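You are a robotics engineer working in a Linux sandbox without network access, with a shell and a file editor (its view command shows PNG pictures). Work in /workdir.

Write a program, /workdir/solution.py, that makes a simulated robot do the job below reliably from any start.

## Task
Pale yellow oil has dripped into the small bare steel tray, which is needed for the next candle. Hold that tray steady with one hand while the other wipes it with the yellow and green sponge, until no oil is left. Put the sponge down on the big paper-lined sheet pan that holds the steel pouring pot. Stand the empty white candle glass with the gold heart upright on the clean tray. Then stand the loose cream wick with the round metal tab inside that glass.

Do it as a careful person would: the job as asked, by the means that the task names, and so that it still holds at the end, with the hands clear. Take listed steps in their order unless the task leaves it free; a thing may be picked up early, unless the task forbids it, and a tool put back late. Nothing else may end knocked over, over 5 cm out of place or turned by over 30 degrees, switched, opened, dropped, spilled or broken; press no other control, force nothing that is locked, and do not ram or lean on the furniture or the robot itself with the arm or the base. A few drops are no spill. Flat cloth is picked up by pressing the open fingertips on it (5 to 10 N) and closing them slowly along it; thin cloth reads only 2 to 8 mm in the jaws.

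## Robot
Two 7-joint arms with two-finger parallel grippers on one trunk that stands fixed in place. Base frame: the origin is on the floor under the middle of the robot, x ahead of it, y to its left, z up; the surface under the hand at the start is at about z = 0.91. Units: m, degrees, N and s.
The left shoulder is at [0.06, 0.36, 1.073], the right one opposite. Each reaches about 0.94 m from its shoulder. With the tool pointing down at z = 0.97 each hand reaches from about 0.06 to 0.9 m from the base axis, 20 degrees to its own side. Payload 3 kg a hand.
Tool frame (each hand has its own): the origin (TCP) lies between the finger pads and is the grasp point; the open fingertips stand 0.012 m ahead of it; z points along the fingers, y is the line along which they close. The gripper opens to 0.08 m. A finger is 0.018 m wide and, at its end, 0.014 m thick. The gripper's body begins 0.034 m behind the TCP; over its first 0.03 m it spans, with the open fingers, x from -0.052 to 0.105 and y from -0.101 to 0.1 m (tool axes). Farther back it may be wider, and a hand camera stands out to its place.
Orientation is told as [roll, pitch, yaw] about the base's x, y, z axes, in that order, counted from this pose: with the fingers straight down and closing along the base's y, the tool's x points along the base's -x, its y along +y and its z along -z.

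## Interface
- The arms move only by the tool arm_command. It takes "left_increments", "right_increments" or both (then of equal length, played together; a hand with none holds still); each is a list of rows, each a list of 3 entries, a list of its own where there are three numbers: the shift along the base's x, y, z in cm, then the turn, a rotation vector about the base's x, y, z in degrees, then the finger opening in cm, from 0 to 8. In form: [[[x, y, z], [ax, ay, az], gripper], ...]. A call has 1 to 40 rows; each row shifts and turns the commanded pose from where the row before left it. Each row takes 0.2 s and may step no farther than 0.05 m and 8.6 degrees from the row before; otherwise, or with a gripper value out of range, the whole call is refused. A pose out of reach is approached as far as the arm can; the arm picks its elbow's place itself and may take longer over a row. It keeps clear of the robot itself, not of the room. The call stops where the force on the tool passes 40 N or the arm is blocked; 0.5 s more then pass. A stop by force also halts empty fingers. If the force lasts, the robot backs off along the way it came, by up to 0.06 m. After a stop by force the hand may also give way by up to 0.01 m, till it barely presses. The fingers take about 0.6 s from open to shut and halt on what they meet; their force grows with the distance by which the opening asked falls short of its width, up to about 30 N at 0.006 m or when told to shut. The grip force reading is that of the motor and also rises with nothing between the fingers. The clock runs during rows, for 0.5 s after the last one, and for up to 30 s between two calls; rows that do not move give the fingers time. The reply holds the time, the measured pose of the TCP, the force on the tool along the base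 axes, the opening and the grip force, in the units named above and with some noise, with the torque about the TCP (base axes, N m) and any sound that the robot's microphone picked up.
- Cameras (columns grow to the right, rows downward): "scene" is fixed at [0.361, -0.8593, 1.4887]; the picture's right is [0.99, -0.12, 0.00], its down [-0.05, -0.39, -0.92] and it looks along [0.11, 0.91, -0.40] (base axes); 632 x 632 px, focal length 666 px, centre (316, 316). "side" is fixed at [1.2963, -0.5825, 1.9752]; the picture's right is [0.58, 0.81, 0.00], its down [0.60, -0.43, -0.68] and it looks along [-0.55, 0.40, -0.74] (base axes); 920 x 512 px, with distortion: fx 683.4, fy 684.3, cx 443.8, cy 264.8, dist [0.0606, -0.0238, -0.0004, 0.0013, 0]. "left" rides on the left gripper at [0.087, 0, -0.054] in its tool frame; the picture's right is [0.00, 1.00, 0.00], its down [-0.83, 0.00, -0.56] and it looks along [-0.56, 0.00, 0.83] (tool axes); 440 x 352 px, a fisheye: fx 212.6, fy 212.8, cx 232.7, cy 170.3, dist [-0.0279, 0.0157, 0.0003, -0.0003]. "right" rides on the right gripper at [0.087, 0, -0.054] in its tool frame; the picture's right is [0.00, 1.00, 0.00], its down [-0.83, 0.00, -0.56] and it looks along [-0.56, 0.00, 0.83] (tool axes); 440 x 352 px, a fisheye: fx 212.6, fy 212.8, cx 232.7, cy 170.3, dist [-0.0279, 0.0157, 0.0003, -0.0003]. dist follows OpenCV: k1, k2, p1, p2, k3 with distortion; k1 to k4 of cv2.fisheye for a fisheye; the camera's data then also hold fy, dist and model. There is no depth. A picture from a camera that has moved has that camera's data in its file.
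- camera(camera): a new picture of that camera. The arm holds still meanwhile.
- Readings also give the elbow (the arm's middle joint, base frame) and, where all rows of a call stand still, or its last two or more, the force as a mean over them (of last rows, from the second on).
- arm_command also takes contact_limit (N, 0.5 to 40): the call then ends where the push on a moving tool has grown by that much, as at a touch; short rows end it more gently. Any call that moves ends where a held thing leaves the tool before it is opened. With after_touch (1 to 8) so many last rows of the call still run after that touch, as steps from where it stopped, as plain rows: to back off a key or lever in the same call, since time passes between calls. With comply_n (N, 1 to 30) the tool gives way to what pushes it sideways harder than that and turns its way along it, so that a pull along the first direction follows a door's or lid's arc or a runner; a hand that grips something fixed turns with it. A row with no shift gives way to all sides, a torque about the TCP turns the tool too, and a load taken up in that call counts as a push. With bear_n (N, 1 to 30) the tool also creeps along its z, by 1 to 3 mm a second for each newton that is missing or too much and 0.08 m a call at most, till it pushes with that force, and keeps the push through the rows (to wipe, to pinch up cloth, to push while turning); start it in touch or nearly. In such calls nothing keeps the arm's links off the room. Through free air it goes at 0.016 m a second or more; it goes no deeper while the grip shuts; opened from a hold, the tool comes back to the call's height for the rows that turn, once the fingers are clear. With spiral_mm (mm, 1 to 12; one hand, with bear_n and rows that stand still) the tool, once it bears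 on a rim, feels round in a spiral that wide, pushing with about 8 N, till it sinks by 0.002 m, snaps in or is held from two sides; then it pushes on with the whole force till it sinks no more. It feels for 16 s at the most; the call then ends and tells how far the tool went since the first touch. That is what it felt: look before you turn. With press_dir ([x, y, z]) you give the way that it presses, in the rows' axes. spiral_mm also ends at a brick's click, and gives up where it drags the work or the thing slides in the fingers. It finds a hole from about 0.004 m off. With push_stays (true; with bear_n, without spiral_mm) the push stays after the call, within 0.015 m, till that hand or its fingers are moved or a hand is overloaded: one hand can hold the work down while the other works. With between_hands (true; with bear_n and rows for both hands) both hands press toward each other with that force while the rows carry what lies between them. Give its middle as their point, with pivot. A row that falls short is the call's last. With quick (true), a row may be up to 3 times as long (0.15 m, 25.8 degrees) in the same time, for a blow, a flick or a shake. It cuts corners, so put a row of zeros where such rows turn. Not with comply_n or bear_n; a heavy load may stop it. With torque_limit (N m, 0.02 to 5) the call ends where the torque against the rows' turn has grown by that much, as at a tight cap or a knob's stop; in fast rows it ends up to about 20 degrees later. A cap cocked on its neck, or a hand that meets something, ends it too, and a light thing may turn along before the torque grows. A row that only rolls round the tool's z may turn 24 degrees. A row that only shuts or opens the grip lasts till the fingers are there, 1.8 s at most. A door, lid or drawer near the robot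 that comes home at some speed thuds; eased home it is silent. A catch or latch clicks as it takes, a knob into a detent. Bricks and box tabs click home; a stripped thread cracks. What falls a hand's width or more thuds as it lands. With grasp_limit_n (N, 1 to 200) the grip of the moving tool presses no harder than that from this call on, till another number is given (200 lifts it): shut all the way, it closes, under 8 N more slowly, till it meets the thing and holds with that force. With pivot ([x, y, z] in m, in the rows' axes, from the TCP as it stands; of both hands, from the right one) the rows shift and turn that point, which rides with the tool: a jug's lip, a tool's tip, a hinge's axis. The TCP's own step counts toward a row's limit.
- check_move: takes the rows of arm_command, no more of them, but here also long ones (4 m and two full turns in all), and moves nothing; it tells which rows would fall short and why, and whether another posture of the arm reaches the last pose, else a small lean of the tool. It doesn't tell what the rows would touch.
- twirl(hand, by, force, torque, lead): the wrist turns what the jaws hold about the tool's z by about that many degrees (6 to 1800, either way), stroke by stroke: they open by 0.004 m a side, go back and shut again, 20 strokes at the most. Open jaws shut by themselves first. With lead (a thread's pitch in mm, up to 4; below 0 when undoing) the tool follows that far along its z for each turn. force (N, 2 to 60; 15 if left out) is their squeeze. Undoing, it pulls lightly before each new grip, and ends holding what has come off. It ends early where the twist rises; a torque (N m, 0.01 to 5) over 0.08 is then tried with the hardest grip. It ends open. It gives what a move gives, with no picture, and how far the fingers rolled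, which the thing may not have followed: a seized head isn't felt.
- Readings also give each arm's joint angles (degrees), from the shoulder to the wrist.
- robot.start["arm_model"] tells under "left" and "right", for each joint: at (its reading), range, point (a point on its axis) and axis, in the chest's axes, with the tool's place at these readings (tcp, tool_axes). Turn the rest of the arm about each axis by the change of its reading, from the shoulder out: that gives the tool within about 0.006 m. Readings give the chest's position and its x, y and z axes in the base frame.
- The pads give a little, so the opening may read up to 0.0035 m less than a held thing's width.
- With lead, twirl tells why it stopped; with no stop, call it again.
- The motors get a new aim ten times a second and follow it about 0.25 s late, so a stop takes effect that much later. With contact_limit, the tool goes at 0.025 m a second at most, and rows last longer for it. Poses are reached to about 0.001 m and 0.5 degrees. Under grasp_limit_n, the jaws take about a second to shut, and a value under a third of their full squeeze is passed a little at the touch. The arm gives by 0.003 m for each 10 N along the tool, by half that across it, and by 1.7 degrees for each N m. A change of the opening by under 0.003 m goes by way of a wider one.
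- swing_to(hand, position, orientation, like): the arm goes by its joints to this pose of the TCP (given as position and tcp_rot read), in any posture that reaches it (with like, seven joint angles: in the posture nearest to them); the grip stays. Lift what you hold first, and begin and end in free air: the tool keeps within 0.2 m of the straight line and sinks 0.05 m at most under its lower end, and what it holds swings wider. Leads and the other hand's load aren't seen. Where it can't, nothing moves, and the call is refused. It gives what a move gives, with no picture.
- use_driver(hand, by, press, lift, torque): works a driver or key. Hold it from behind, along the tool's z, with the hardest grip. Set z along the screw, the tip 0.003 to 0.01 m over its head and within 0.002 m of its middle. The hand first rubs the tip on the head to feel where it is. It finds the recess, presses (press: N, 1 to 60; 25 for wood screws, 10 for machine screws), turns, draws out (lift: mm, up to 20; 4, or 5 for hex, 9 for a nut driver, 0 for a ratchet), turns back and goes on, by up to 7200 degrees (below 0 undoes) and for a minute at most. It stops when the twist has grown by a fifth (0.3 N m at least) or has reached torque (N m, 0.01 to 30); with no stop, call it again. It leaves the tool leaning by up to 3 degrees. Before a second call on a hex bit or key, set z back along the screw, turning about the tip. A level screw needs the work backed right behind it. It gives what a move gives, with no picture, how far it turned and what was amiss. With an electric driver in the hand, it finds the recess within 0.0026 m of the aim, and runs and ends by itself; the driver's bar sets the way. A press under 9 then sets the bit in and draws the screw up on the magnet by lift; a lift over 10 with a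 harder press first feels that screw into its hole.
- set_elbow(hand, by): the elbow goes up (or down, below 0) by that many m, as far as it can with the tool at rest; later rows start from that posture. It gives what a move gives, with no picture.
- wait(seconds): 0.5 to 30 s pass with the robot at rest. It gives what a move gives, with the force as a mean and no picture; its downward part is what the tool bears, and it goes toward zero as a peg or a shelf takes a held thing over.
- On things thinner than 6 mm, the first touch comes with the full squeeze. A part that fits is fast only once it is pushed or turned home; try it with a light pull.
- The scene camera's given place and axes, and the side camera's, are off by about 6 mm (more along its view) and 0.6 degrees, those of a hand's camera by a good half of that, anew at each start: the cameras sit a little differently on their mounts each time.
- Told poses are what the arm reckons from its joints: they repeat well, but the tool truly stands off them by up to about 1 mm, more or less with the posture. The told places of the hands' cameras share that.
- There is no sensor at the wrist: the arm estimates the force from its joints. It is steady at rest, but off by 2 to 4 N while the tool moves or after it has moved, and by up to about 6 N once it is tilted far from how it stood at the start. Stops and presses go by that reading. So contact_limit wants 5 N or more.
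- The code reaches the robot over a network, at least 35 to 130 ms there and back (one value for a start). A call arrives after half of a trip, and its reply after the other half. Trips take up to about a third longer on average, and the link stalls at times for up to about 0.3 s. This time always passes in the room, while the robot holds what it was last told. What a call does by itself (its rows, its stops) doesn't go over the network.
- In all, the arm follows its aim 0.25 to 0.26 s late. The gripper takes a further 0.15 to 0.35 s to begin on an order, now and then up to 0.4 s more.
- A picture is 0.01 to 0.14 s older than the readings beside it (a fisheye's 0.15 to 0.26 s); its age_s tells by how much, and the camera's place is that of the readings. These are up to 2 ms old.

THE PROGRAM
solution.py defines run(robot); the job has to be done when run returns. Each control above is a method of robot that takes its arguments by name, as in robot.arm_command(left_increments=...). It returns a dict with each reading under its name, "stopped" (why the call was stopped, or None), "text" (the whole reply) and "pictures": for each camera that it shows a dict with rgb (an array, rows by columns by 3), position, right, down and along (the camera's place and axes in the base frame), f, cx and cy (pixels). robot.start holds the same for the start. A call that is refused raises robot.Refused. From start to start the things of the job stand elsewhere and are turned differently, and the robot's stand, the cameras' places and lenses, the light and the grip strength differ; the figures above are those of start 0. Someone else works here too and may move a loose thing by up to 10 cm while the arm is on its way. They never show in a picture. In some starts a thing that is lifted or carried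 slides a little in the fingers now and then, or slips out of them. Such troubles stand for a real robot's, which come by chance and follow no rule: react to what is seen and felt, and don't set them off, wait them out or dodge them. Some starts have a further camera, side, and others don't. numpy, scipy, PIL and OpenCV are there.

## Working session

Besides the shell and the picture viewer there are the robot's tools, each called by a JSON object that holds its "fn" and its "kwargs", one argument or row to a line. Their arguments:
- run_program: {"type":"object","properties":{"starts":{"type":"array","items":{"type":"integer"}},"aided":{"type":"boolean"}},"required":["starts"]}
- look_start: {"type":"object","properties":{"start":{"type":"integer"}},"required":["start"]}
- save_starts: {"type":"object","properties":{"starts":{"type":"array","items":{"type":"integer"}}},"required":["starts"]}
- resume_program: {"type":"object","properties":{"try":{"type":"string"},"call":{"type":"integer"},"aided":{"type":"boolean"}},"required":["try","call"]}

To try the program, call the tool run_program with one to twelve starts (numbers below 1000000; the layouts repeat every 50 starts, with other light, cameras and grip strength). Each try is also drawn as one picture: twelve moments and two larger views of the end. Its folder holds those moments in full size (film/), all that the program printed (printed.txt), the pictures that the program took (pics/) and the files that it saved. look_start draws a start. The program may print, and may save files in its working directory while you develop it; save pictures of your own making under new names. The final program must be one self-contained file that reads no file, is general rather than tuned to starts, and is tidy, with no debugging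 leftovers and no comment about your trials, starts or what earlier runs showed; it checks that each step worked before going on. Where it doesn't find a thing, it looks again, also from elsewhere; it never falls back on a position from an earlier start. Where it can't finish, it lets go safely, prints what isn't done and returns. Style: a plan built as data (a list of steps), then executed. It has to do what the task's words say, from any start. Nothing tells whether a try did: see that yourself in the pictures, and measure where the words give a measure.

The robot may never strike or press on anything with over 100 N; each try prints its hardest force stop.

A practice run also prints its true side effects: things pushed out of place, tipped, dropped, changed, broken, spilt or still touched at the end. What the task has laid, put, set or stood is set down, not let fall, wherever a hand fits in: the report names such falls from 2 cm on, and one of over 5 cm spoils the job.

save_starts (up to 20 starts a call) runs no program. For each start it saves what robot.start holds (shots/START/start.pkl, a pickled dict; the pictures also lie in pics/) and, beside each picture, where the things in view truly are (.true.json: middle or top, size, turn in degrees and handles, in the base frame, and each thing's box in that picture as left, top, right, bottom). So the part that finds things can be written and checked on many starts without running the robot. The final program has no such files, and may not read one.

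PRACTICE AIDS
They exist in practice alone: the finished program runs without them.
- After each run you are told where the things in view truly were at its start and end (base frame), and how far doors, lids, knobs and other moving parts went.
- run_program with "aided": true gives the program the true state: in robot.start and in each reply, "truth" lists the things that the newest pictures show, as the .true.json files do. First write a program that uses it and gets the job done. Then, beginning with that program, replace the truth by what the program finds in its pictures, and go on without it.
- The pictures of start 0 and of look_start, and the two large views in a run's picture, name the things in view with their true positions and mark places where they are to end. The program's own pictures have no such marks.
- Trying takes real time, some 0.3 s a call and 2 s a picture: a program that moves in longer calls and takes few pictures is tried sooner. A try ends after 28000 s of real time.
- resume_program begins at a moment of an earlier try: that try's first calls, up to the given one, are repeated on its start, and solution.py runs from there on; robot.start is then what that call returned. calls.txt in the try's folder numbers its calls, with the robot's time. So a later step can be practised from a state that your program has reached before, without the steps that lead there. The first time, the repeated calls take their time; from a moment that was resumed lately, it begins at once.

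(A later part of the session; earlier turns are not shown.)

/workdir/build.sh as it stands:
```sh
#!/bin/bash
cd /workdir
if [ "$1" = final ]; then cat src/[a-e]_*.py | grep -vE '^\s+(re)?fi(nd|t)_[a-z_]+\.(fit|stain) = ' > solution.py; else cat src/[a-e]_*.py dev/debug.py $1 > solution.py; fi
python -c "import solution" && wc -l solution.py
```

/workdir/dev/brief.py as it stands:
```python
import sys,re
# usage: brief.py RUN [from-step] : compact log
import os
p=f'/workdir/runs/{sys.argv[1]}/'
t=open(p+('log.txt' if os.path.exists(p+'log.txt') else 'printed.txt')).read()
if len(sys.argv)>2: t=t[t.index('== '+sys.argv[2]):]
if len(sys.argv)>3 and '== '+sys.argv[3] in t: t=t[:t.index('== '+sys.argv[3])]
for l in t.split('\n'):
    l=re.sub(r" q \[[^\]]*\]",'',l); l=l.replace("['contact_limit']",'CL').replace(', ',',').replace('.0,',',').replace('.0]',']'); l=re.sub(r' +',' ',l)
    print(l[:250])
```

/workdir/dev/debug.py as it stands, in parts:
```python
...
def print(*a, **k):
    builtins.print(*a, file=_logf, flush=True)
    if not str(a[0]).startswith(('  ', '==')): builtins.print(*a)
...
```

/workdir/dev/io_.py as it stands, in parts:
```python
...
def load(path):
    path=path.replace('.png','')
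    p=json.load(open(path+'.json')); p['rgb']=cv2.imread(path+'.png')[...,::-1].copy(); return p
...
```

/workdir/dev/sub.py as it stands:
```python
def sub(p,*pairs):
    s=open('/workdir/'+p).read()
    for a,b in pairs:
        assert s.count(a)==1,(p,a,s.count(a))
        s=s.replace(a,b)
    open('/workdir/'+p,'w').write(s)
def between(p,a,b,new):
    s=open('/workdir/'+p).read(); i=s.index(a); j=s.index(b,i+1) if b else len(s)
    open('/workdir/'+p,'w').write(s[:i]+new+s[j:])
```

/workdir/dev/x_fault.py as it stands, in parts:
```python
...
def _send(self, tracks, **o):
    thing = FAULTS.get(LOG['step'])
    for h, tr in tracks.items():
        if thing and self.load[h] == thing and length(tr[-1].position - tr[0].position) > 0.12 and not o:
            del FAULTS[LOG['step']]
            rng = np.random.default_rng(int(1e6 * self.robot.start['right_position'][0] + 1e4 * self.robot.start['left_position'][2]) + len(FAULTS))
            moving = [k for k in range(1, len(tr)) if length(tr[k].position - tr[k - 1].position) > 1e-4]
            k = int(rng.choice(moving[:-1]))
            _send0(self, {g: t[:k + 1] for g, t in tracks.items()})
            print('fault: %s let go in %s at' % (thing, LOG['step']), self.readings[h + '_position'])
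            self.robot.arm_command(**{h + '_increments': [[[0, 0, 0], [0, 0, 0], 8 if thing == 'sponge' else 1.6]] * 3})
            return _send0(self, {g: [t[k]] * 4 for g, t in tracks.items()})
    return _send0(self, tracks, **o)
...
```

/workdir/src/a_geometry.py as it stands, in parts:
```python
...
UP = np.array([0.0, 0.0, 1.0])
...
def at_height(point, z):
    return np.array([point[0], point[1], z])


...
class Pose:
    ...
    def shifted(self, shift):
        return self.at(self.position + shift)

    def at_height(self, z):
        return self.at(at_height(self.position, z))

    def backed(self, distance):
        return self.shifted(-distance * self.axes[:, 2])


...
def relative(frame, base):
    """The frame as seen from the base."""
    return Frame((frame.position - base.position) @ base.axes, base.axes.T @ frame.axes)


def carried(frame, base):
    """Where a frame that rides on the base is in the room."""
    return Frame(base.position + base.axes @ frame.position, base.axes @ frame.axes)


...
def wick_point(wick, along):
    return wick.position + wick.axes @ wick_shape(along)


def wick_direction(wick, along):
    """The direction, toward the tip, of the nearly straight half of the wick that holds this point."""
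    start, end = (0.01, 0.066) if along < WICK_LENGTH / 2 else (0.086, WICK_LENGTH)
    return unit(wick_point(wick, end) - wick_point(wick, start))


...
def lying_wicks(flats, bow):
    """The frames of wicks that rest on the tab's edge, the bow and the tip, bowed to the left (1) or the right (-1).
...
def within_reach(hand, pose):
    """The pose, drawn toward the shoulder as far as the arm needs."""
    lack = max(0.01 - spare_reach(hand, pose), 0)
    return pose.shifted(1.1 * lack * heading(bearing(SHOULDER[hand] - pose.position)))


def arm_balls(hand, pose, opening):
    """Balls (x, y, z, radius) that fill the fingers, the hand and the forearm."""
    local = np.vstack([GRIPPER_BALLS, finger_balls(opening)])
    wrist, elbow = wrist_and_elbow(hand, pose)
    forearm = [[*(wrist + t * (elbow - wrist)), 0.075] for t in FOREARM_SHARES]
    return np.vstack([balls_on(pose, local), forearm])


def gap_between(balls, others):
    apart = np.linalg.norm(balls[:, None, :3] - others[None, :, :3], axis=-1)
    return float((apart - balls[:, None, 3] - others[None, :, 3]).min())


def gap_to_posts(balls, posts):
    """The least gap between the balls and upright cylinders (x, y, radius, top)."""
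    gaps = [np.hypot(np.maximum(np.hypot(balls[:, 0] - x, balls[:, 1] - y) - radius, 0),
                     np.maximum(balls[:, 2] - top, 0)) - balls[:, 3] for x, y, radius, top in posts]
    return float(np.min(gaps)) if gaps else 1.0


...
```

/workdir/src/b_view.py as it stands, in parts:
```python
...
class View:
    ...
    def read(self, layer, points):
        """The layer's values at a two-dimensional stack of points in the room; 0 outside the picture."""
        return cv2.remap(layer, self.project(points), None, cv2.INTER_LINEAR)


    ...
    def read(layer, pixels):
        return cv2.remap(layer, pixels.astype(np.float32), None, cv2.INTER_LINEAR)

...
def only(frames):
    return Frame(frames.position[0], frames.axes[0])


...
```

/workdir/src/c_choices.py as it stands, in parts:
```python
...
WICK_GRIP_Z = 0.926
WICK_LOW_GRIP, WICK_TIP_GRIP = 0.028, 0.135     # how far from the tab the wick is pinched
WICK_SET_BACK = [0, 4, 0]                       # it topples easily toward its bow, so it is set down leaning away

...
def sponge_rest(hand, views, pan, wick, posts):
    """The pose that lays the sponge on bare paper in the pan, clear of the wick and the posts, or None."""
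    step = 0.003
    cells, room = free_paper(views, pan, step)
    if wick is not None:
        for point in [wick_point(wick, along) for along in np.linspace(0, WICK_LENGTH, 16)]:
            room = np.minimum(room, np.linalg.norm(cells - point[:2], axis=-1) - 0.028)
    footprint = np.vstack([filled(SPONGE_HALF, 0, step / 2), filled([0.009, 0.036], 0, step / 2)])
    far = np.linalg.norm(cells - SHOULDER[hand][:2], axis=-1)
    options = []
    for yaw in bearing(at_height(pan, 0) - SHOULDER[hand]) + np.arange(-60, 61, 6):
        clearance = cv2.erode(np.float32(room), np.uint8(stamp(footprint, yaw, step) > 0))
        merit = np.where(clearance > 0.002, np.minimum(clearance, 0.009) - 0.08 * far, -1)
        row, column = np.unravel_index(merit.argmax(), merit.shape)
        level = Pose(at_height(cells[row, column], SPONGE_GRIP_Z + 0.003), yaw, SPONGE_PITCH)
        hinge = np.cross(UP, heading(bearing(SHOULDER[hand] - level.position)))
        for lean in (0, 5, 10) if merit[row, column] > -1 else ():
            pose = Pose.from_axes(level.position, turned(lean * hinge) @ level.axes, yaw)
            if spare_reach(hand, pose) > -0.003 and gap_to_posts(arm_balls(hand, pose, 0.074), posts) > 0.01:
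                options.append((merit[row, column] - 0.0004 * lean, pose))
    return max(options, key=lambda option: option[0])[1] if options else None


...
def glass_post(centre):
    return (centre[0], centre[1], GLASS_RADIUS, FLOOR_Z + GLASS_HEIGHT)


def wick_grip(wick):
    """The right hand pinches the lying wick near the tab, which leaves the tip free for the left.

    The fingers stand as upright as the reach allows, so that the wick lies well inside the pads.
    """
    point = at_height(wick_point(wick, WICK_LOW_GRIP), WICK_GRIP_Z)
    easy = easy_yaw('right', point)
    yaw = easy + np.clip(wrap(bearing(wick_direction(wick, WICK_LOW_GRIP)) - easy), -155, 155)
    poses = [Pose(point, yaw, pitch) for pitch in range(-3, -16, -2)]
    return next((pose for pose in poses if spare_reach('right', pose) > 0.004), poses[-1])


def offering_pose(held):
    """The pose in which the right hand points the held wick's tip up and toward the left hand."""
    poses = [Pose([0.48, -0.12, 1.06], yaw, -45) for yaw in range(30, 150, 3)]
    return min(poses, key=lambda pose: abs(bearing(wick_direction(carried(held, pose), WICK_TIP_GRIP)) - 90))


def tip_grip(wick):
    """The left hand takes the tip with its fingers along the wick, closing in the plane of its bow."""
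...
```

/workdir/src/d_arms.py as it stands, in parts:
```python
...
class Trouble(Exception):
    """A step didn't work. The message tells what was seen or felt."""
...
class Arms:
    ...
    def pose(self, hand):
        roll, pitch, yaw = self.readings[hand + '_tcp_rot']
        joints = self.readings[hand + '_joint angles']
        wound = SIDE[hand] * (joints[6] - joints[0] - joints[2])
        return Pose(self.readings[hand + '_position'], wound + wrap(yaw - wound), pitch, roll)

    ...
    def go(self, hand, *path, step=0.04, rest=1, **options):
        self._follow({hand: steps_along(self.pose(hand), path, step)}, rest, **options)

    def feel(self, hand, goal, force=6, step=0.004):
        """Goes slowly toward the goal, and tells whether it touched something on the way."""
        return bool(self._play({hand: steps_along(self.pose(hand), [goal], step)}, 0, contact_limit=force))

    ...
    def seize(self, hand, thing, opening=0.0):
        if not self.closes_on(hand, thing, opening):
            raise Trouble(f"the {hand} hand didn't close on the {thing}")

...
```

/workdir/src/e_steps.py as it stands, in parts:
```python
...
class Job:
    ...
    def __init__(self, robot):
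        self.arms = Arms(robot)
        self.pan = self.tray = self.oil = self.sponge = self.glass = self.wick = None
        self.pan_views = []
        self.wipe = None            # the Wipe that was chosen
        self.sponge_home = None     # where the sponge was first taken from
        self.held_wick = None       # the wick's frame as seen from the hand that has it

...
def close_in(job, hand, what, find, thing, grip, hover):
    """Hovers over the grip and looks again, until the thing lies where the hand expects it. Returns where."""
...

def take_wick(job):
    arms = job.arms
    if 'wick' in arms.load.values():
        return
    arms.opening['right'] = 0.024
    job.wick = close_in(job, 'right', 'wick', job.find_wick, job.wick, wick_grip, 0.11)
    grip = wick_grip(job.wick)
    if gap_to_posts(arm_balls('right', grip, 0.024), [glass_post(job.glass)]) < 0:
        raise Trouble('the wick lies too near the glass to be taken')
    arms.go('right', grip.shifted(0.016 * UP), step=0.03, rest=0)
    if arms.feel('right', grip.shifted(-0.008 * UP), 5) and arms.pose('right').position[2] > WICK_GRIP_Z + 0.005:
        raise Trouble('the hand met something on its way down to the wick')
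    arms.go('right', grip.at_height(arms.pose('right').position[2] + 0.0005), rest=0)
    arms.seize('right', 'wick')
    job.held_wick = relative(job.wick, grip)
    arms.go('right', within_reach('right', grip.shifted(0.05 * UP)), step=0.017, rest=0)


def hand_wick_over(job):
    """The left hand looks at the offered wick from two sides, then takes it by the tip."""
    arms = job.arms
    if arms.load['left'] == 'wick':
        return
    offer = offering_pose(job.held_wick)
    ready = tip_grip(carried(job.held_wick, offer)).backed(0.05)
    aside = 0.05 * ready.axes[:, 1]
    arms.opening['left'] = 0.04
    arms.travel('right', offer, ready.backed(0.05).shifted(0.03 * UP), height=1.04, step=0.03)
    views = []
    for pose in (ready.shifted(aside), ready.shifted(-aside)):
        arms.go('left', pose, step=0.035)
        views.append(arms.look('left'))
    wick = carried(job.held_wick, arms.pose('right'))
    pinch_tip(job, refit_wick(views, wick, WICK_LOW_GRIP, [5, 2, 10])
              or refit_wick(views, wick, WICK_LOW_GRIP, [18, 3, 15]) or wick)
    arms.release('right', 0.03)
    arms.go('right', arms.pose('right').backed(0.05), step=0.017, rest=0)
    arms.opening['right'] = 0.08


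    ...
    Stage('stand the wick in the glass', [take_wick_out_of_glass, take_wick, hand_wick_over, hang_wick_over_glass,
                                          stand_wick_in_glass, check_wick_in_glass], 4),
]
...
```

```bash
cd /workdir; for s in 54 61; do echo "#### $s"; python dev/brief.py 039_start$s take_glass | grep -v ' l n' | sed -e 's/ sp\[[^g]*gl/ gl/' | cut -c1-190 | head -70; done
```

```text
#### 54
== take_glass t=68.7 gl[0.716,-0.009,0.956] y-91.0 t0 wi[0.749,-0.077,0.918] y-91.0 t93 gl[0.718,0.093,0.956] y-91.0 t0
 70.6 r n4 [0.7294,-0.0419,1.0746] [28,-22,0] e1.3 F [1.3,0.2,-0.5] w 0.0344 0.1 
 > find_glass [13] [0.7142,-0.0076] fit [0.85,-0.38] 
 71.9 r n2 [0.7329,-0.0406,1.0216] [28,-22,0] e1.0 F [0.5,-0.7,-0.3] w 0.0344 0.1 
 74.5 r n10 [0.732,-0.0404,0.9843] [29,-22,0] e1.0 F [0.5,-0.2,0.1] w 0.0344 0.0 CL 
 75.8 r n0 [0.7321,-0.0403,0.9845] [28,-22,0] e0.2 F [1,-0.1,-0.1] w 0.005 40.3 
 77.2 r n4 [0.7316,-0.0414,1.0265] [28,-22,0] e0.8 F [-0.1,-1.2,-3.7] w 0.005 40.0 
== stand_glass_on_tray t=77.2 gl[0.714,-0.008,0.998] y-91.0 t1 wi[0.749,-0.077,0.918] y-91.0 t93 gl[0.718,0.093,0.956] y-91.0 t0
 78.7 r n5 [0.6417,-0.042,1.0268] [28,-22,0] e0.7 F [1.1,-0.3,-5.2] w 0.005 40.1 
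fault: glass let go in stand_glass_on_tray at [0.6102,-0.0182,1.0264]
 82.8 r n12 [0.6094,-0.0178,1.0268] [32,-22,0] e198.8 F [-0.5,1,-1.1] w 0.0042 40.1 
stand the glass on the tray: the right hand fell short of its goal
== take_glass t=82.8 gl[0.595,0.017,0.984] y-100.0 t6 wi[0.749,-0.077,0.918] y-91.0 t93 gl[0.718,0.093,0.956] y-91.0 t0
== stand_glass_on_tray t=82.8 gl[0.595,0.017,0.984] y-100.0 t6 wi[0.749,-0.077,0.918] y-91.0 t93 gl[0.718,0.093,0.956] y-91.0 t0
 85.5 r n10 [0.4499,0.1002,1.0258] [54,-22,-0] e1.3 F [0.5,-1.4,-1.7] w 0.0039 40.1 
 > find_tray [14] [0.4159,0.1259,58.5711] fit 0.66 
 89.1 r n2 [0.4492,0.1004,1.0086] [53,-22,0] e1.6 F [1.1,-0.5,-1.1] w 0.0039 40.0 
 90.5 r n8 [0.4502,0.1006,1.0032] [53,-22,0] e26.2 F [0.9,-0.4,-0.9] w 0.0042 39.6 CL stopped in row 4 (right hand): touch,as far along as the tool got 
 92.7 r n0 [0.4489,0.1002,1.0023] [53,-22,0] e1.6 F [0.5,0.1,-1] w 0.0081 0.1 
 93.9 r n0 [0.4489,0.1002,1.0023] [53,-22,0] e0.0 F [0.5,0.4,-1.1] w 0.0342 0.0 
 95.8 r n6 [0.4491,0.1007,1.0949] [53,-22,0] e0.6 F [0.5,-0.7,-1.1] w 0.0342 0.0 
== check_glass_on_tray t=95.8 gl[0.423,0.128,0.957] y-79.0 t0 wi[0.749,-0.077,0.918] y-91.0 t93 gl[0.718,0.093,0.956] y-91.0 t0
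 > find_glass [15] [0.4212,0.128] fit [0.87,-0.29] 
 > find_tray [16] [0.4153,0.1262,58.51] fit 0.67 
== take_wick_out_of_glass t=97.0 gl[0.423,0.128,0.957] y-79.0 t0 wi[0.749,-0.077,0.918] y-91.0 t93 gl[0.718,0.093,0.956] y-91.0 t0
== take_wick t=97.0 gl[0.423,0.128,0.957] y-79.0 t0 wi[0.749,-0.077,0.918] y-91.0 t93 gl[0.718,0.093,0.956] y-91.0 t0
 99.7 r n9 [0.6943,-0.0801,1.0356] [-13,-3,0] e1.0 F [-0.6,-0.3,-0.3] w 0.0241 0.0 
 > find_lying_wick [17] tab[0.6675,-0.0717,0.9215] z[1,-0.02,-0.05] x[-0.02,-0.99,-0.16] mid[0.7428,-0.0768,0.917] fit [0.86,0.86,0.59,0.58,0.55,0.43] 
 101.3 r n4 [0.6949,-0.0768,0.9431] [-13,-3,0] e1.5 F [-0.2,0.3,-0.2] w 0.0241 0.0 
 103.2 r n7 [0.6959,-0.0773,0.9261] [-13,-3,0] e8.1 F [-0.3,-0.8,-0.3] w 0.0241 0.0 CL stopped in row 6 (right hand): touch,as far along as the tool got 
 103.9 r n1 [0.6947,-0.0776,0.9265] [-13,-3,-0] e0.6 F [0.4,-0.4,-1] w 0.0241 0.0 
 105.2 r n0 [0.6947,-0.0776,0.9265] [-13,-3,-0] e0.0 F [0.2,-0.6,-0.9] w 0.0014 39.9 
 106.4 r n3 [0.6955,-0.0785,0.9762] [-13,-3,0] e0.9 F [-0.8,-0.8,-1.7] w 0.0014 40.2 
== hand_wick_over t=106.4 gl[0.423,0.128,0.957] y-79.0 t0 wi[0.75,-0.078,0.968] y-90.0 t93 gl[0.718,0.093,0.956] y-91.0 t0
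fault: wick let go in hand_wick_over at [0.5192,-0.1119,1.0559]
 112.8 r n14 [0.5192,-0.112,1.0558] [49,-37,0] e40.2 F [0.9,-0.9,-1.2] w 0.0 28.4 
stand the wick in the glass: the wick has left the right hand
== take_wick_out_of_glass t=112.8 gl[0.423,0.128,0.957] y-79.0 t0 wi[0.562,-0.055,0.915] y166.0 t93 gl[0.718,0.093,0.956] y-91.0 t0
 116.2 r n13 [0.3791,-0.4998,1.2207] [45,0,0] e1.2 F [-0.2,-0.5,-1.3] w 0.0 28.5 
 117.6 r n1 [0.3804,-0.5002,1.2196] [45,0,0] e0.6 F [-0.7,-0.3,-1.2] w 0.0 28.0 
 > find_glass [18,19] [0.4227,0.1285] fit [0.84,-0.24] 
 > find_wick_in_glass [18,19] None fit [0.2,0.17] 
== take_wick t=117.6 gl[0.423,0.128,0.957] y-79.0 t0 wi[0.562,-0.055,0.915] y166.0 t93 gl[0.718,0.093,0.956] y-91.0 t0
 122.9 r n11 [0.4994,-0.1121,1.1508] [10,5,0] e0.8 F [0.6,0.3,-0.9] w 0.0241 0.0 
 > find_lying_wick [20] tab[0.5691,0.0242,0.9215] z[-0.14,-0.99,-0.05] x[-0.98,0.14,-0.16] mid[0.5549,-0.0499,0.917] fit [0.7,0.7,0.65,0.65,0.59,0.51] 
 129.7 r n27 [0.5585,-0.0015,1.0343] [236,-3,0] e2.4 F [-0.1,-0.3,-0.7] w 0.0241 0.1 
 > find_lying_wick [21] None fit [0.33,0.27,0.19,0.15,0.15,0.15] 
 136.5 r n29 [0.5399,-0.0016,1.1502] [10,5,-0] e1.1 F [-0.4,0.5,-0.6] w 0.0241 0.1 
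 > find_lying_wick [22] tab[0.5387,-0.1291,0.9215] z[0.26,0.96,-0.05] x[-0.96,0.25,-0.16] mid[0.5547,-0.0553,0.917] fit [0.65,0.62,0.59,0.55,0.54,0.53] 
 139.8 r n10 [0.5409,-0.101,1.0361] [87,-3,0] e0.4 F [0,0.4,-0.6] w 0.0241 0.1 
 > find_lying_wick [23] tab[0.5449,-0.1347,0.9215] z[0.26,0.97,-0.05] x[-0.96,0.25,-0.16] mid[0.5605,-0.0608,0.917] fit [0.65,0.58,0.53,0.49,0.48,0.48] 
 141.6 r n4 [0.5465,-0.1056,0.9497] [88,-3,0] e7.7 F [-1.9,0,2.4] w 0.0238 0.1 stopped in row 4 (right hand): the force on the tool passed its limit at 40 N (the readings are from after the 
stand the wick in the glass: a move was stopped: stopped in row 4 (right hand): the force on the tool passed its limit at 40 N (the readings are from after the stop); the commanded pose is n
 143.1 r n5 [0.5468,-0.1062,1.039] [88,-3,0] e1.2 F [0.9,-0.4,-1.1] w 0.0241 0.0 
== take_wick_out_of_glass t=143.1 gl[0.423,0.128,0.957] y-79.0 t0 wi[0.562,-0.055,0.915] y166.0 t93 gl[0.718,0.093,0.956] y-91.0 t0
== take_wick t=143.1 gl[0.423,0.128,0.957] y-79.0 t0 wi[0.562,-0.055,0.915] y166.0 t93 gl[0.718,0.093,0.956] y-91.0 t0
 144.1 r n1 [0.5468,-0.1062,1.0367] [88,-3,0] e0.7 F [0.5,-0.5,-0.6] w 0.0241 0.2 
 > find_lying_wick [24] tab[0.5449,-0.1343,0.9215] z[0.26,0.97,-0.05] x[-0.96,0.25,-0.16] mid[0.5605,-0.0604,0.917] fit [0.64,0.6,0.58,0.51,0.51,0.46] 
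 145.7 r n4 [0.5471,-0.1058,0.949] [87,-3,-1] e7.0 F [-5.8,-3.5,14.7] w 0.0235 0.1 
 146.7 r n8 [0.5474,-0.1059,0.9492] [87,-3,-1] e31.2 F [-1.4,0,1] w 0.0241 0.1 CL stopped in row 2 (right hand): touch,as far along as the tool got 
stand the wick in the glass: the hand met something on its way down to the wick
 148.2 r n5 [0.5464,-0.1058,1.039] [87,-3,0] e1.4 F [-0.1,0.6,-1.1] w 0.0241 0.0 
== take_wick_out_of_glass t=148.2 gl[0.423,0.128,0.957] y-79.0 t0 wi[0.562,-0.055,0.915] y166.0 t93 gl[0.718,0.093,0.956] y-91.0 t0
== take_wick t=148.2 gl[0.423,0.128,0.957] y-79.0 t0 wi[0.562,-0.055,0.915] y166.0 t93 gl[0.718,0.093,0.956] y-91.0 t0
 149.2 r n1 [0.5472,-0.1058,1.0364] [87,-3,-0] e0.6 F [-0.5,0.5,-1] w 0.0241 0.0 
 > find_lying_wick [25] tab[0.5447,-0.1348,0.9215] z[0.26,0.96,-0.05] x[-0.96,0.25,-0.16] mid[0.5605,-0.061,0.917] fit [0.64,0.59,0.53,0.51,0.49,0.36] 
 150.8 r n4 [0.5469,-0.1064,0.9493] [87,-3,-1] e7.3 F [-5.9,-1.7,14.6] w 0.0235 0.1 
 151.8 r n8 [0.5473,-0.1064,0.9494] [87,-3,-1] e31.4 F [-1.8,0.2,2.3] w 0.0238 0.1 CL stopped in row 2 (right hand): touch,as far along as the tool got 
stand the wick in the glass: the hand met something on its way down to the wick
 153.3 r n5 [0.5461,-0.1064,1.0389] [87,-3,0] e1.6 F [-0.8,-0.8,-1.7] w 0.0241 0.1 
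#### 61
== take_glass t=70.7 gl[0.816,0.041,0.956] y-91.0 t0 wi[0.849,-0.027,0.918] y-91.0 t93 gl[0.818,0.143,0.956] y-91.0 t0
 72.4 r n4 [0.8203,0.0038,1.0751] [28,-22,0] e0.6 F [1.7,-0.2,-0.9] w 0.0343 0.1 
 > find_glass [13] [0.8192,0.045] fit [0.87,-0.13] 
 73.8 r n2 [0.8374,0.0114,1.0218] [28,-22,0] e0.8 F [2.4,-1.4,-0.7] w 0.0343 0.0 
 76.4 r n10 [0.8371,0.0114,0.9841] [28,-22,0] e0.9 F [1.1,0.8,-0.8] w 0.0343 0.1 CL 
 78.1 r n0 [0.8371,0.0113,0.984] [28,-22,0] e0.1 F [1.3,0.8,-1.3] w 0.0043 28.5 
 79.5 r n4 [0.8373,0.0111,1.0273] [28,-22,-0] e0.5 F [0.9,-0.7,-4] w 0.0043 27.8 
== stand_glass_on_tray t=79.5 gl[0.821,0.045,0.999] y-100.0 t1 wi[0.849,-0.027,0.918] y-91.0 t93 gl[0.818,0.143,0.956] y-91.0 t0
 81.2 r n5 [0.7466,0.0113,1.0273] [28,-22,-0] e0.7 F [-0.9,0.3,-4.4] w 0.0043 28.1 
fault: glass let go in stand_glass_on_tray at [0.7164,0.0341,1.027]
 84.8 r n13 [0.7162,0.0343,1.0274] [31,-22,0] e213.7 F [-0.1,-0.4,-0.5] w 0.005 28.2 
stand the glass on the tray: the right hand fell short of its goal
== take_glass t=84.8 gl[0.7,0.07,0.984] y-112.0 t5 wi[0.849,-0.027,0.918] y-91.0 t93 gl[0.818,0.143,0.956] y-91.0 t0
== stand_glass_on_tray t=84.8 gl[0.7,0.07,0.984] y-112.0 t5 wi[0.849,-0.027,0.918] y-91.0 t93 gl[0.818,0.143,0.956] y-91.0 t0
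 88.5 r n11 [0.5435,0.1597,1.0273] [51,-22,-0] e0.4 F [0.7,0,-1.7] w 0.005 28.5 
 > find_tray [14] [0.5163,0.1899,90.2593] fit 0.76 
 91.3 r n2 [0.5433,0.1607,1.0074] [50,-22,-0] e0.9 F [-0.2,0.9,0.5] w 0.005 28.0 
 92.7 r n8 [0.5438,0.1604,1.0042] [50,-22,0] e27.2 F [-0.2,0.2,-0.5] w 0.005 28.0 CL stopped in row 4 (right hand): touch,as far along as the tool got 
 94.8 r n0 [0.5426,0.1599,1.0029] [50,-22,0] e1.8 F [0,-0.3,-0.3] w 0.0079 0.2 
 95.9 r n0 [0.5427,0.1599,1.0029] [50,-22,0] e0.1 F [-0.1,-0.4,-0.6] w 0.034 0.2 
 97.9 r n6 [0.5434,0.1605,1.0951] [50,-22,0] e0.6 F [0.9,-0.8,-1.2] w 0.034 0.0 
== check_glass_on_tray t=97.9 gl[0.517,0.189,0.957] y-93.0 t0 wi[0.849,-0.027,0.918] y-91.0 t93 gl[0.818,0.143,0.956] y-91.0 t0
 > find_glass [15] [0.52,0.1934] fit [0.86,0.07] 
 > find_tray [16] [0.5153,0.1903,89.8373] fit 0.76 
== take_wick_out_of_glass t=99.1 gl[0.517,0.189,0.957] y-93.0 t0 wi[0.849,-0.027,0.918] y-91.0 t93 gl[0.818,0.143,0.956] y-91.0 t0
== take_wick t=99.1 gl[0.517,0.189,0.957] y-93.0 t0 wi[0.849,-0.027,0.918] y-91.0 t93 gl[0.818,0.143,0.956] y-91.0 t0
 101.7 r n8 [0.7832,-0.0371,1.0355] [-13,-7,-0] e1.2 F [2.8,0.6,-2.2] w 0.0241 0.0 
 > find_lying_wick [17] tab[0.7761,-0.0208,0.9215] z[1,-0.02,-0.05] x[-0.03,-0.99,-0.16] mid[0.8514,-0.0264,0.917] fit [0.83,0.83,0.48,0.46,0.42,0.4] 
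 103.3 r n4 [0.8036,-0.0267,0.9435] [-13,-7,-0] e1.6 F [-0.8,0.9,-0.3] w 0.0241 0.0 
 105.1 r n7 [0.8038,-0.0271,0.927] [-14,-7,-0] e9.0 F [0.3,-0.7,-0.4] w 0.0241 0.1 CL stopped in row 6 (right hand): touch,as far along as the tool got 
 105.9 r n1 [0.8032,-0.0263,0.9272] [-13,-7,0] e1.0 F [0.2,-0.6,-0.6] w 0.0241 0.2 
 107.2 r n0 [0.8031,-0.0263,0.9272] [-13,-7,0] e0.1 F [-0.1,-0.5,-0.7] w 0.0013 28.2 
 108.4 r n3 [0.794,-0.0323,0.9759] [-14,-7,-0] e0.9 F [1.8,-0.1,-1.8] w 0.0013 28.8 
== hand_wick_over t=108.4 gl[0.517,0.189,0.957] y-93.0 t0 wi[0.841,-0.029,0.967] y-90.0 t93 gl[0.818,0.143,0.956] y-91.0 t0
fault: wick let go in hand_wick_over at [0.7816,-0.0373,1.0396]
 112.4 r n14 [0.7817,-0.0373,1.0405] [-14,-7,-0] e313.4 F [1.4,-0.4,-2] w 0.0 19.2 
stand the wick in the glass: the wick has left the right hand
== take_wick_out_of_glass t=112.4 gl[0.517,0.189,0.957] y-93.0 t0 wi[0.827,-0.059,0.921] y81.0 t90 gl[0.818,0.143,0.956] y-91.0 t0
 116.9 r n18 [0.3796,-0.5,1.2203] [45,-0,0] e0.5 F [1.2,-1,-2.2] w 0.0 19.4 
 118.3 r n1 [0.3801,-0.4997,1.2204] [45,-0,0] e0.5 F [1.3,-1,-2.2] w 0.0 19.0 
 > find_glass [18,19] [0.5127,0.1859] fit [0.82,-0.33] 
 > find_wick_in_glass [18,19] None fit [0.2,0.14] 
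== take_wick t=118.3 gl[0.517,0.189,0.957] y-93.0 t0 wi[0.827,-0.059,0.921] y81.0 t90 gl[0.818,0.143,0.956] y-91.0 t0
 124.3 r n14 [0.7057,-0.0631,1.1498] [10,5,-0] e0.3 F [-0.2,-0.3,-1] w 0.0241 0.1 
 > find_lying_wick [20] tab[0.7549,-0.0504,0.9215] z[0.99,-0.16,-0.05] x[0.15,0.98,-0.16] mid[0.8299,-0.0586,0.917] fit [0.63,0.62,0.62,0.5,0.5,0.49] 
 126.4 r n4 [0.7793,-0.0513,1.0354] [3,-3,0] e1.0 F [1.6,1.3,-1.1] w 0.0241 0.1 
 > find_lying_wick [21] tab[0.7542,-0.0492,0.9215] z[0.98,-0.17,-0.05] x[0.16,0.97,-0.16] mid[0.8292,-0.058,0.917] fit [0.72,0.72,0.6,0.6,0.6,0.51] 
 128.0 r n4 [0.7832,-0.0482,0.9462] [3,-3,0] e4.2 F [2.6,-0.8,4.5] w 0.0238 0.0 
 129.6 r n8 [0.7832,-0.0472,0.9419] [2,-3,-0] e23.9 F [1.8,1.5,4.5] w 0.0238 0.0 CL stopped in row 5 (right hand): touch,as far along as the tool got 
stand the wick in the glass: the hand met something on its way down to the wick
 131.1 r n5 [0.777,-0.0512,1.0363] [2,-3,-0] e4.2 F [0.4,0.4,-1.9] w 0.0241 0.0 
== take_wick_out_of_glass t=131.1 gl[0.517,0.189,0.957] y-93.0 t0 wi[0.827,-0.06,0.918] y80.0 t93 gl[0.818,0.143,0.956] y-91.0 t0
== take_wick t=131.1 gl[0.517,0.189,0.957] y-93.0 t0 wi[0.827,-0.06,0.918] y80.0 t93 gl[0.818,0.143,0.956] y-91.0 t0
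 132.1 r n1 [0.7779,-0.0508,1.036] [3,-3,-0] e0.5 F [0.7,0.8,-1.1] w 0.0241 0.0 
 > find_lying_wick [22] tab[0.7546,-0.0484,0.9215] z[0.98,-0.18,-0.05] x[0.17,0.97,-0.16] mid[0.8294,-0.0582,0.917] fit [0.8,0.8,0.8,0.58,0.55,0.44] 
 133.7 r n4 [0.7837,-0.047,0.9447] [2,-3,-0] e3.0 F [2.4,0.9,3.1] w 0.0238 0.1 
 135.2 r n7 [0.7842,-0.0462,0.9412] [1,-3,0] e23.3 F [2,1.5,4] w 0.0238 0.0 CL stopped in row 5 (right hand): touch,as far along as the tool got 
stand the wick in the glass: the hand met something on its way down to the wick
 136.8 r n5 [0.777,-0.051,1.0369] [1,-3,0] e3.7 F [2.2,0.7,-1.1] w 0.0241 0.1 
== take_wick_out_of_glass t=136.8 gl[0.517,0.189,0.957] y-93.0 t0 wi[0.827,-0.059,0.918] y79.0 t93 gl[0.818,0.143,0.956] y-91.0 t0
== take_wick t=136.8 gl[0.517,0.189,0.957] y-93.0 t0 wi[0.827,-0.059,0.918] y79.0 t93 gl[0.818,0.143,0.956] y-91.0 t0
 137.7 r n1 [0.7776,-0.0497,1.0358] [2,-3,0] e0.6 F [2.1,0.6,-0.2] w 0.0241 0.1 
 > find_lying_wick [23] tab[0.7545,-0.0465,0.9215] z[0.98,-0.19,-0.05] x[0.18,0.97,-0.16] mid[0.8292,-0.0573,0.917] fit [0.79,0.79,0.59,0.59,0.56,0.44] 
 139.3 r n4 [0.7836,-0.0462,0.9449] [1,-3,-0] e3.0 F [1.4,1.9,4] w 0.0238 0.1 
 140.9 r n7 [0.7835,-0.0453,0.9402] [1,-3,-0] e22.2 F [1.2,1.9,4.1] w 0.0238 0.0 CL stopped in row 5 (right hand): touch,as far along as the tool got 
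stand the wick in the glass: the hand met something on its way down to the wick
 142.5 r n5 [0.7758,-0.0493,1.0356] [1,-3,-0] e4.6 F [3,1.1,-1.4] w 0.0241 0.0 
== put_back t=142.5 gl[0.517,0.189,0.957] y-93.0 t0 wi[0.827,-0.059,0.918] y79.0 t93 gl[0.818,0.143,0.956] y-91.0 t0
== clear_hands t=142.5 gl[0.517,0.189,0.957] y-93.0 t0 wi[0.827,-0.059,0.918] y79.0 t93 gl[0.818,0.143,0.956] y-91.0 t0
 146.8 r n18 [0.3785,-0.5008,1.2202] [45,0,0] e1.7 F [0.9,1,-2.1] w 0.0241 0.1 
```

```bash
cd /workdir && python - <<'E'
import sys; sys.path.insert(0,'dev')
from sub import sub, between
sub('src/c_choices.py',
 ('''WICK_LOW_GRIP, WICK_TIP_GRIP = 0.028, 0.135     # how far from the tab the wick is pinched
''','''WICK_PINCHES = [(0.028, 0.024), (0.06, 0.02), (0.016, 0.013)]       # to pick it up: how far from the tab, how open
WICK_TIP_GRIP = 0.135                           # how far from the tab it is held to be stood
'''),
 ('def wick_grip(wick):','def wick_grip(wick, along):'),
 ('wick_point(wick, WICK_LOW_GRIP)','wick_point(wick, along)'),
 ('wick_direction(wick, WICK_LOW_GRIP)','wick_direction(wick, along)'))
s=open('src/e_steps.py').read()
a=s.index('def take_wick(job):'); b=s.index('def hand_wick_over(job):')
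s=s[:a]+'''def reach_round_wick(job, along, opening):
    """Lowers the right hand's fingers round the lying wick at this place. Tells whether they had room."""
    arms = job.arms
    arms.opening['right'] = opening
    job.wick = close_in(job, 'right', 'wick', job.find_wick, job.wick, lambda wick: wick_grip(wick, along), 0.11)
    grip = wick_grip(job.wick, along)
    if gap_to_posts(arm_balls('right', grip, opening), [glass_post(job.glass)]) < 0:
        return False
    arms.go('right', grip.shifted(0.036 * UP), step=0.03, rest=0)
    arms.feel('right', grip.shifted(-0.008 * UP), 5)
    return arms.pose('right').position[2] < WICK_GRIP_Z + 0.005


def take_wick(job):
    arms = job.arms
    if 'wick' in arms.load.values():
        return
    job.wick_pinch = next((along for along, opening in WICK_PINCHES if reach_round_wick(job, along, opening)), None)
    if job.wick_pinch is None:
        raise Trouble('there is no room for the fingers round the wick')
    grip = wick_grip(job.wick, job.wick_pinch)
    arms.go('right', grip.at_height(arms.pose('right').position[2] + 0.0005), rest=0)
    arms.seize('right', 'wick')
    job.held_wick = relative(job.wick, grip)
    arms.go('right', within_reach('right', grip.shifted(0.05 * UP)), step=0.017, rest=0)


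'''+s[b:]
s=s.replace('WICK_LOW_GRIP','job.wick_pinch')
s=s.replace('''        self.held_wick = None       #''','''        self.wick_pinch = None      # how far from its tab the wick was picked up
        self.held_wick = None       #''')
s=s.replace('stand_wick_in_glass, check_wick_in_glass], 4)','stand_wick_in_glass, check_wick_in_glass], 6)')
open('src/e_steps.py','w').write(s)
sub('dev/x_fault.py',('> 0.12 and','> 0.05 and'))
E
./build.sh dev/x_fault.py; cd dev; python - <<'E'
from lib import *
for bow in (-1,1):
  for along,_ in WICK_PINCHES:
    w=only(lying_wicks(np.array([[0.75,-0.08,0.0]]),bow)); g=wick_grip(w,along); h=relative(w,g); o=offering_pose(h); t=tip_grip(carried(h,o))
    print(bow,along,o.angles,t.angles.round(),t.position.round(3),round(gap_between(arm_balls('right',o,0.03),arm_balls('left',t,0.04)),3), round(gap_between(arm_balls('right',o,0.0),arm_balls('left',t.backed(0.05).shifted(0.05*t.axes[:,1]),0.04)),3),round(gap_between(arm_balls('right',o,0.0),arm_balls('left',t.backed(0.05).shifted(-0.05*t.axes[:,1]),0.04)),3))
E
```

```text
1503 solution.py
-1 0.028 [ 63. -45.   0.] [-104.  -52.   12.] [ 0.501 -0.034  1.121] 0.066 0.113 0.105
-1 0.06 [ 63. -45.   0.] [-104.  -52.   12.] [ 0.49  -0.055  1.099] 0.043 0.086 0.077
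-1 0.016 [ 63. -45.   0.] [-104.  -52.   12.] [ 0.505 -0.026  1.129] 0.073 0.123 0.116
1 0.028 [117. -45.   0.] [-76. -52. -12.] [ 0.459 -0.034  1.121] 0.066 0.105 0.113
1 0.06 [117. -45.   0.] [-76. -52. -12.] [ 0.47  -0.055  1.099] 0.043 0.077 0.086
1 0.016 [117. -45.   0.] [-76. -52. -12.] [ 0.455 -0.026  1.129] 0.073 0.116 0.123
```

```bash
cd /workdir && sed -i "s/^FAULTS = .*/FAULTS = {'hold_tray': 'sponge', 'hand_wick_over': 'wick', 'hang_wick_over_glass': 'wick'}/" dev/x_fault.py && ./build.sh dev/x_fault.py
```

```text
1503 solution.py
```

{"fn": "run_program", "kwargs": {
  "starts": [54,61,62,66],
  "aided": true
}}

```text
start 54: the program ran to its end; ended at 301 s after 197 calls; force stops 0; side effects: none; picture: runs/040_start54/film.png
truly, at the start (base frame, m): sponge middle [0.465, -0.134, 0.926]; drip tray middle [0.415, 0.118, 0.915], turned -122.0 degrees; front sheet pan top [0.735, -0.074, 0.912], turned -91.0 degrees; candle glass middle [0.716, -0.009, 0.956], turned -91.0 degrees; drip tray top [0.418, 0.116, 0.912], turned -122.0 degrees; tabbed wick middle [0.749, -0.077, 0.918], turned -91.0 degrees; curled label strip middle [0.632, 0.031, 0.927], turned -91.0 degrees; candle glass middle [0.718, 0.093, 0.956], turned -91.0 degrees
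truly, at the end (base frame, m): sponge middle [0.649, -0.146, 0.929]; drip tray middle [0.415, 0.118, 0.915], turned -122.0 degrees; front sheet pan top [0.735, -0.074, 0.912], turned -91.0 degrees; candle glass middle [0.418, 0.125, 0.957], turned -64.0 degrees; drip tray top [0.418, 0.116, 0.912], turned -122.0 degrees; tabbed wick middle [0.623, -0.073, 0.928], turned 146.0 degrees; kitchen scale tare button middle [0.594, 0.465, 0.929], slid to -0.0 (shut 0.0, open 0.002); fig candle middle [0.63, -0.61, 0.954], turned -90.0 degrees; thermometer key middle [0.6, 0.662, 0.924], slid to -0.0 (shut 0.0, open 0.002); tool drawer middle [0.487, -0.48, 0.829], slid to 0.0 (shut 0.0, open 0.3); probe thermometer middle [0.6, 0.76, 0.917], turned -90.0 degrees; kitchen scale middle [0.68, 0.52, 0.919], turned -90.0 degrees; pine candle middle [0.65, -0.73, 0.954], turned -90.0 degrees
truly, parts that move: label drawer slides from 0 (shut) to 300 (open) mm: 0 at the start, 0 to 0 on the way, 0 at the end; kitchen scale tare button slides from 0 (shut) to 2 (open) mm: -0 at the start, -0 to -0 on the way, -0 at the end; tool drawer slides from 0 (shut) to 300 (open) mm: 0 at the start, 0 to 0 on the way, 0 at the end; thermometer key slides from 0 (shut) to 2 (open) mm: -0 at the start, -0 to -0 on the way, -0 at the end
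fault: sponge let go in hold_tray at [0.44, -0.1558, 1.0256]
wipe the oil out of the tray: the sponge has left the right hand
fault: wick let go in hand_wick_over at [0.5772, -0.1007, 1.0512]
stand the wick in the glass: the wick has left the right hand
stand the wick in the glass: the wick can't be seen
stand the wick in the glass: the wick can't be seen
stand the wick in the glass: the wick can't be seen
stand the wick in the glass: the wick can't be seen
stand the wick in the glass: the wick can't be seen
Not done: stand the wick in the glass
END t 300.6

start 61: the program ran to its end; ended at 304 s after 192 calls; force stops 0; side effects: wick a1 on the floor; wick a1 was dropped, not set down; picture: runs/040_start61/film.png
truly, at the start (base frame, m): sponge middle [0.481, -0.128, 0.926]; drip tray middle [0.52, 0.18, 0.915], turned -90.0 degrees; front sheet pan top [0.835, -0.024, 0.912], turned -91.0 degrees; candle glass middle [0.816, 0.041, 0.956], turned -91.0 degrees; drip tray top [0.523, 0.18, 0.912], turned -90.0 degrees; tabbed wick middle [0.849, -0.027, 0.918], turned -91.0 degrees; kitchen scale tare button middle [0.694, 0.515, 0.929], slid to -0.0 (shut 0.0, open 0.002); curled label strip middle [0.732, 0.081, 0.927], turned -91.0 degrees; candle glass middle [0.818, 0.143, 0.956], turned -91.0 degrees
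truly, at the end (base frame, m): sponge middle [0.733, -0.099, 0.929]; drip tray middle [0.52, 0.18, 0.915], turned -90.0 degrees; front sheet pan top [0.835, -0.024, 0.912], turned -91.0 degrees; candle glass middle [0.515, 0.185, 0.957], turned -82.0 degrees; drip tray top [0.523, 0.18, 0.912], turned -90.0 degrees; tabbed wick middle [0.13, -0.736, 0.005], turned 152.0 degrees; kitchen scale tare button middle [0.694, 0.515, 0.929], slid to -0.0 (shut 0.0, open 0.002); tool drawer middle [0.587, -0.43, 0.829], slid to -0.0 (shut 0.0, open 0.3); fig candle middle [0.73, -0.56, 0.954], turned -90.0 degrees
truly, parts that move: kitchen scale tare button slides from 0 (shut) to 2 (open) mm: -0 at the start, -0 to -0 on the way, -0 at the end; label drawer slides from 0 (shut) to 300 (open) mm: 0 at the start, 0 to 0 on the way, 0 at the end; tool drawer slides from 0 (shut) to 300 (open) mm: 0 at the start, 0 to 0 on the way, -0 at the end; thermometer key slides from 0 (shut) to 2 (open) mm: -0 at the start, -0 to -0 on the way, -0 at the end
fault: sponge let go in hold_tray at [0.4832, -0.1248, 1.0133]
wipe the oil out of the tray: the sponge has left the right hand
fault: wick let go in hand_wick_over at [0.7893, -0.033, 0.9973]
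stand the wick in the glass: the wick has left the right hand
stand the wick in the glass: the wick has left the right hand
stand the wick in the glass: the wick can't be seen
stand the wick in the glass: the wick can't be seen
stand the wick in the glass: the wick can't be seen
stand the wick in the glass: the wick can't be seen
Not done: stand the wick in the glass
END t 304.1

start 62: the program ran to its end; ended at 244 s after 163 calls; force stops 0; side effects: none; picture: runs/040_start62/film.png
truly, at the start (base frame, m): sponge middle [0.438, -0.128, 0.926]; drip tray middle [0.47, 0.18, 0.915], turned -90.0 degrees; front sheet pan top [0.785, -0.024, 0.912], turned -91.0 degrees; candle glass middle [0.766, 0.041, 0.956], turned -91.0 degrees; drip tray top [0.473, 0.18, 0.912], turned -90.0 degrees; tabbed wick middle [0.799, -0.027, 0.918], turned -91.0 degrees; curled label strip middle [0.682, 0.081, 0.927], turned -91.0 degrees; stirring stick middle [0.788, -0.143, 0.914], turned -2.0 degrees; sheet pan middle [0.785, -0.024, 0.923], turned -91.0 degrees; stirring stick middle [0.79, -0.194, 0.914], turned -3.0 degrees; parchment liner middle [0.793, -0.024, 0.914], its own corners [[0.64, 0.187, 0.913], [0.635, -0.231, 0.913], [0.939, -0.213, 0.932], [0.943, 0.161, 0.93]], 100% lying open; kitchen scale tare button middle [0.644, 0.515, 0.929], slid to -0.0 (shut 0.0, open 0.002); candle glass middle [0.768, 0.143, 0.956], turned -91.0 degrees
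truly, at the end (base frame, m): sponge middle [0.696, -0.097, 0.929]; drip tray middle [0.47, 0.18, 0.915], turned -90.0 degrees; front sheet pan top [0.785, -0.024, 0.912], turned -91.0 degrees; candle glass middle [0.474, 0.179, 0.957], turned -83.0 degrees; drip tray top [0.473, 0.18, 0.912], turned -90.0 degrees; tabbed wick middle [0.484, 0.171, 1.005], turned -106.0 degrees; kitchen scale tare button middle [0.644, 0.515, 0.929], slid to -0.0 (shut 0.0, open 0.002); fig candle middle [0.68, -0.56, 0.954], turned -90.0 degrees; tool drawer middle [0.537, -0.43, 0.829], slid to 0.0 (shut 0.0, open 0.3)
truly, parts that move: kitchen scale tare button slides from 0 (shut) to 2 (open) mm: -0 at the start, -0 to -0 on the way, -0 at the end; label drawer slides from 0 (shut) to 300 (open) mm: 0 at the start, 0 to 0 on the way, 0 at the end; tool drawer slides from 0 (shut) to 300 (open) mm: 0 at the start, 0 to 0 on the way, 0 at the end; thermometer key slides from 0 (shut) to 2 (open) mm: -0 at the start, -0 to -0 on the way, -0 at the end
fault: sponge let go in hold_tray at [0.4406, -0.1297, 1.0098]
wipe the oil out of the tray: the sponge has left the right hand
fault: wick let go in hand_wick_over at [0.7498, -0.0333, 0.9967]
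stand the wick in the glass: the wick has left the right hand
fault: wick let go in hang_wick_over_glass at [0.4883, 0.054, 1.1604]
stand the wick in the glass: the wick has left the left hand
Done.
END t 243.8

start 66: the program ran to its end; ended at 250 s after 152 calls; force stops 0; side effects: none; picture: runs/040_start66/film.png
truly, at the start (base frame, m): sponge middle [0.348, -0.085, 0.926]; drip tray middle [0.429, 0.136, 0.915], turned 62.0 degrees; front sheet pan top [0.735, -0.074, 0.912], turned -91.0 degrees; candle glass middle [0.716, -0.009, 0.956], turned -91.0 degrees; drip tray top [0.426, 0.137, 0.912], turned 62.0 degrees; tabbed wick middle [0.749, -0.077, 0.918], turned -91.0 degrees; stirring stick middle [0.74, -0.244, 0.914], turned -3.0 degrees; stirring stick middle [0.738, -0.193, 0.914], turned -2.0 degrees; beaker middle [0.838, -0.243, 0.947], turned 95.0 degrees; beaker middle [0.834, -0.186, 0.947], turned 95.0 degrees; sheet pan middle [0.735, -0.074, 0.923], turned -91.0 degrees; parchment liner middle [0.743, -0.074, 0.914], its own corners [[0.59, 0.137, 0.913], [0.585, -0.281, 0.913], [0.889, -0.263, 0.932], [0.893, 0.111, 0.93]], 100% lying open; candle glass middle [0.718, 0.093, 0.956], turned -91.0 degrees; curled label strip middle [0.632, 0.031, 0.927], turned -91.0 degrees; fig candle middle [0.63, -0.61, 0.954], turned -90.0 degrees
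truly, at the end (base frame, m): sponge middle [0.631, -0.157, 0.934]; drip tray middle [0.429, 0.136, 0.915], turned 62.0 degrees; front sheet pan top [0.735, -0.074, 0.912], turned -91.0 degrees; candle glass middle [0.435, 0.132, 0.957], turned -76.0 degrees; drip tray top [0.427, 0.137, 0.912], turned 62.0 degrees; tabbed wick middle [0.437, 0.13, 1.005], turned 60.0 degrees; kitchen scale tare button middle [0.594, 0.465, 0.929], slid to -0.0 (shut 0.0, open 0.002); fig candle middle [0.63, -0.61, 0.954], turned -90.0 degrees; thermometer key middle [0.6, 0.662, 0.924], slid to -0.0 (shut 0.0, open 0.002); tool drawer middle [0.487, -0.48, 0.829], slid to 0.0 (shut 0.0, open 0.3); probe thermometer middle [0.6, 0.76, 0.917], turned -90.0 degrees; kitchen scale middle [0.68, 0.52, 0.919], turned -90.0 degrees; pine candle middle [0.65, -0.73, 0.954], turned -90.0 degrees
truly, parts that move: label drawer slides from 0 (shut) to 300 (open) mm: 0 at the start, 0 to 0 on the way, 0 at the end; tool drawer slides from 0 (shut) to 300 (open) mm: 0 at the start, 0 to 0 on the way, 0 at the end; kitchen scale tare button slides from 0 (shut) to 2 (open) mm: -0 at the start, -0 to -0 on the way, -0 at the end; thermometer key slides from 0 (shut) to 2 (open) mm: -0 at the start, -0 to -0 on the way, -0 at the end
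fault: sponge let go in hold_tray at [0.3644, 0.0375, 1.0163]
wipe the oil out of the tray: the sponge has left the left hand
fault: wick let go in hand_wick_over at [0.7015, -0.08, 1.0185]
stand the wick in the glass: the wick has left the right hand
fault: wick let go in hang_wick_over_glass at [0.4455, 0.0066, 1.1598]
stand the wick in the glass: the wick has left the left hand
Done.
END t 250.2
```

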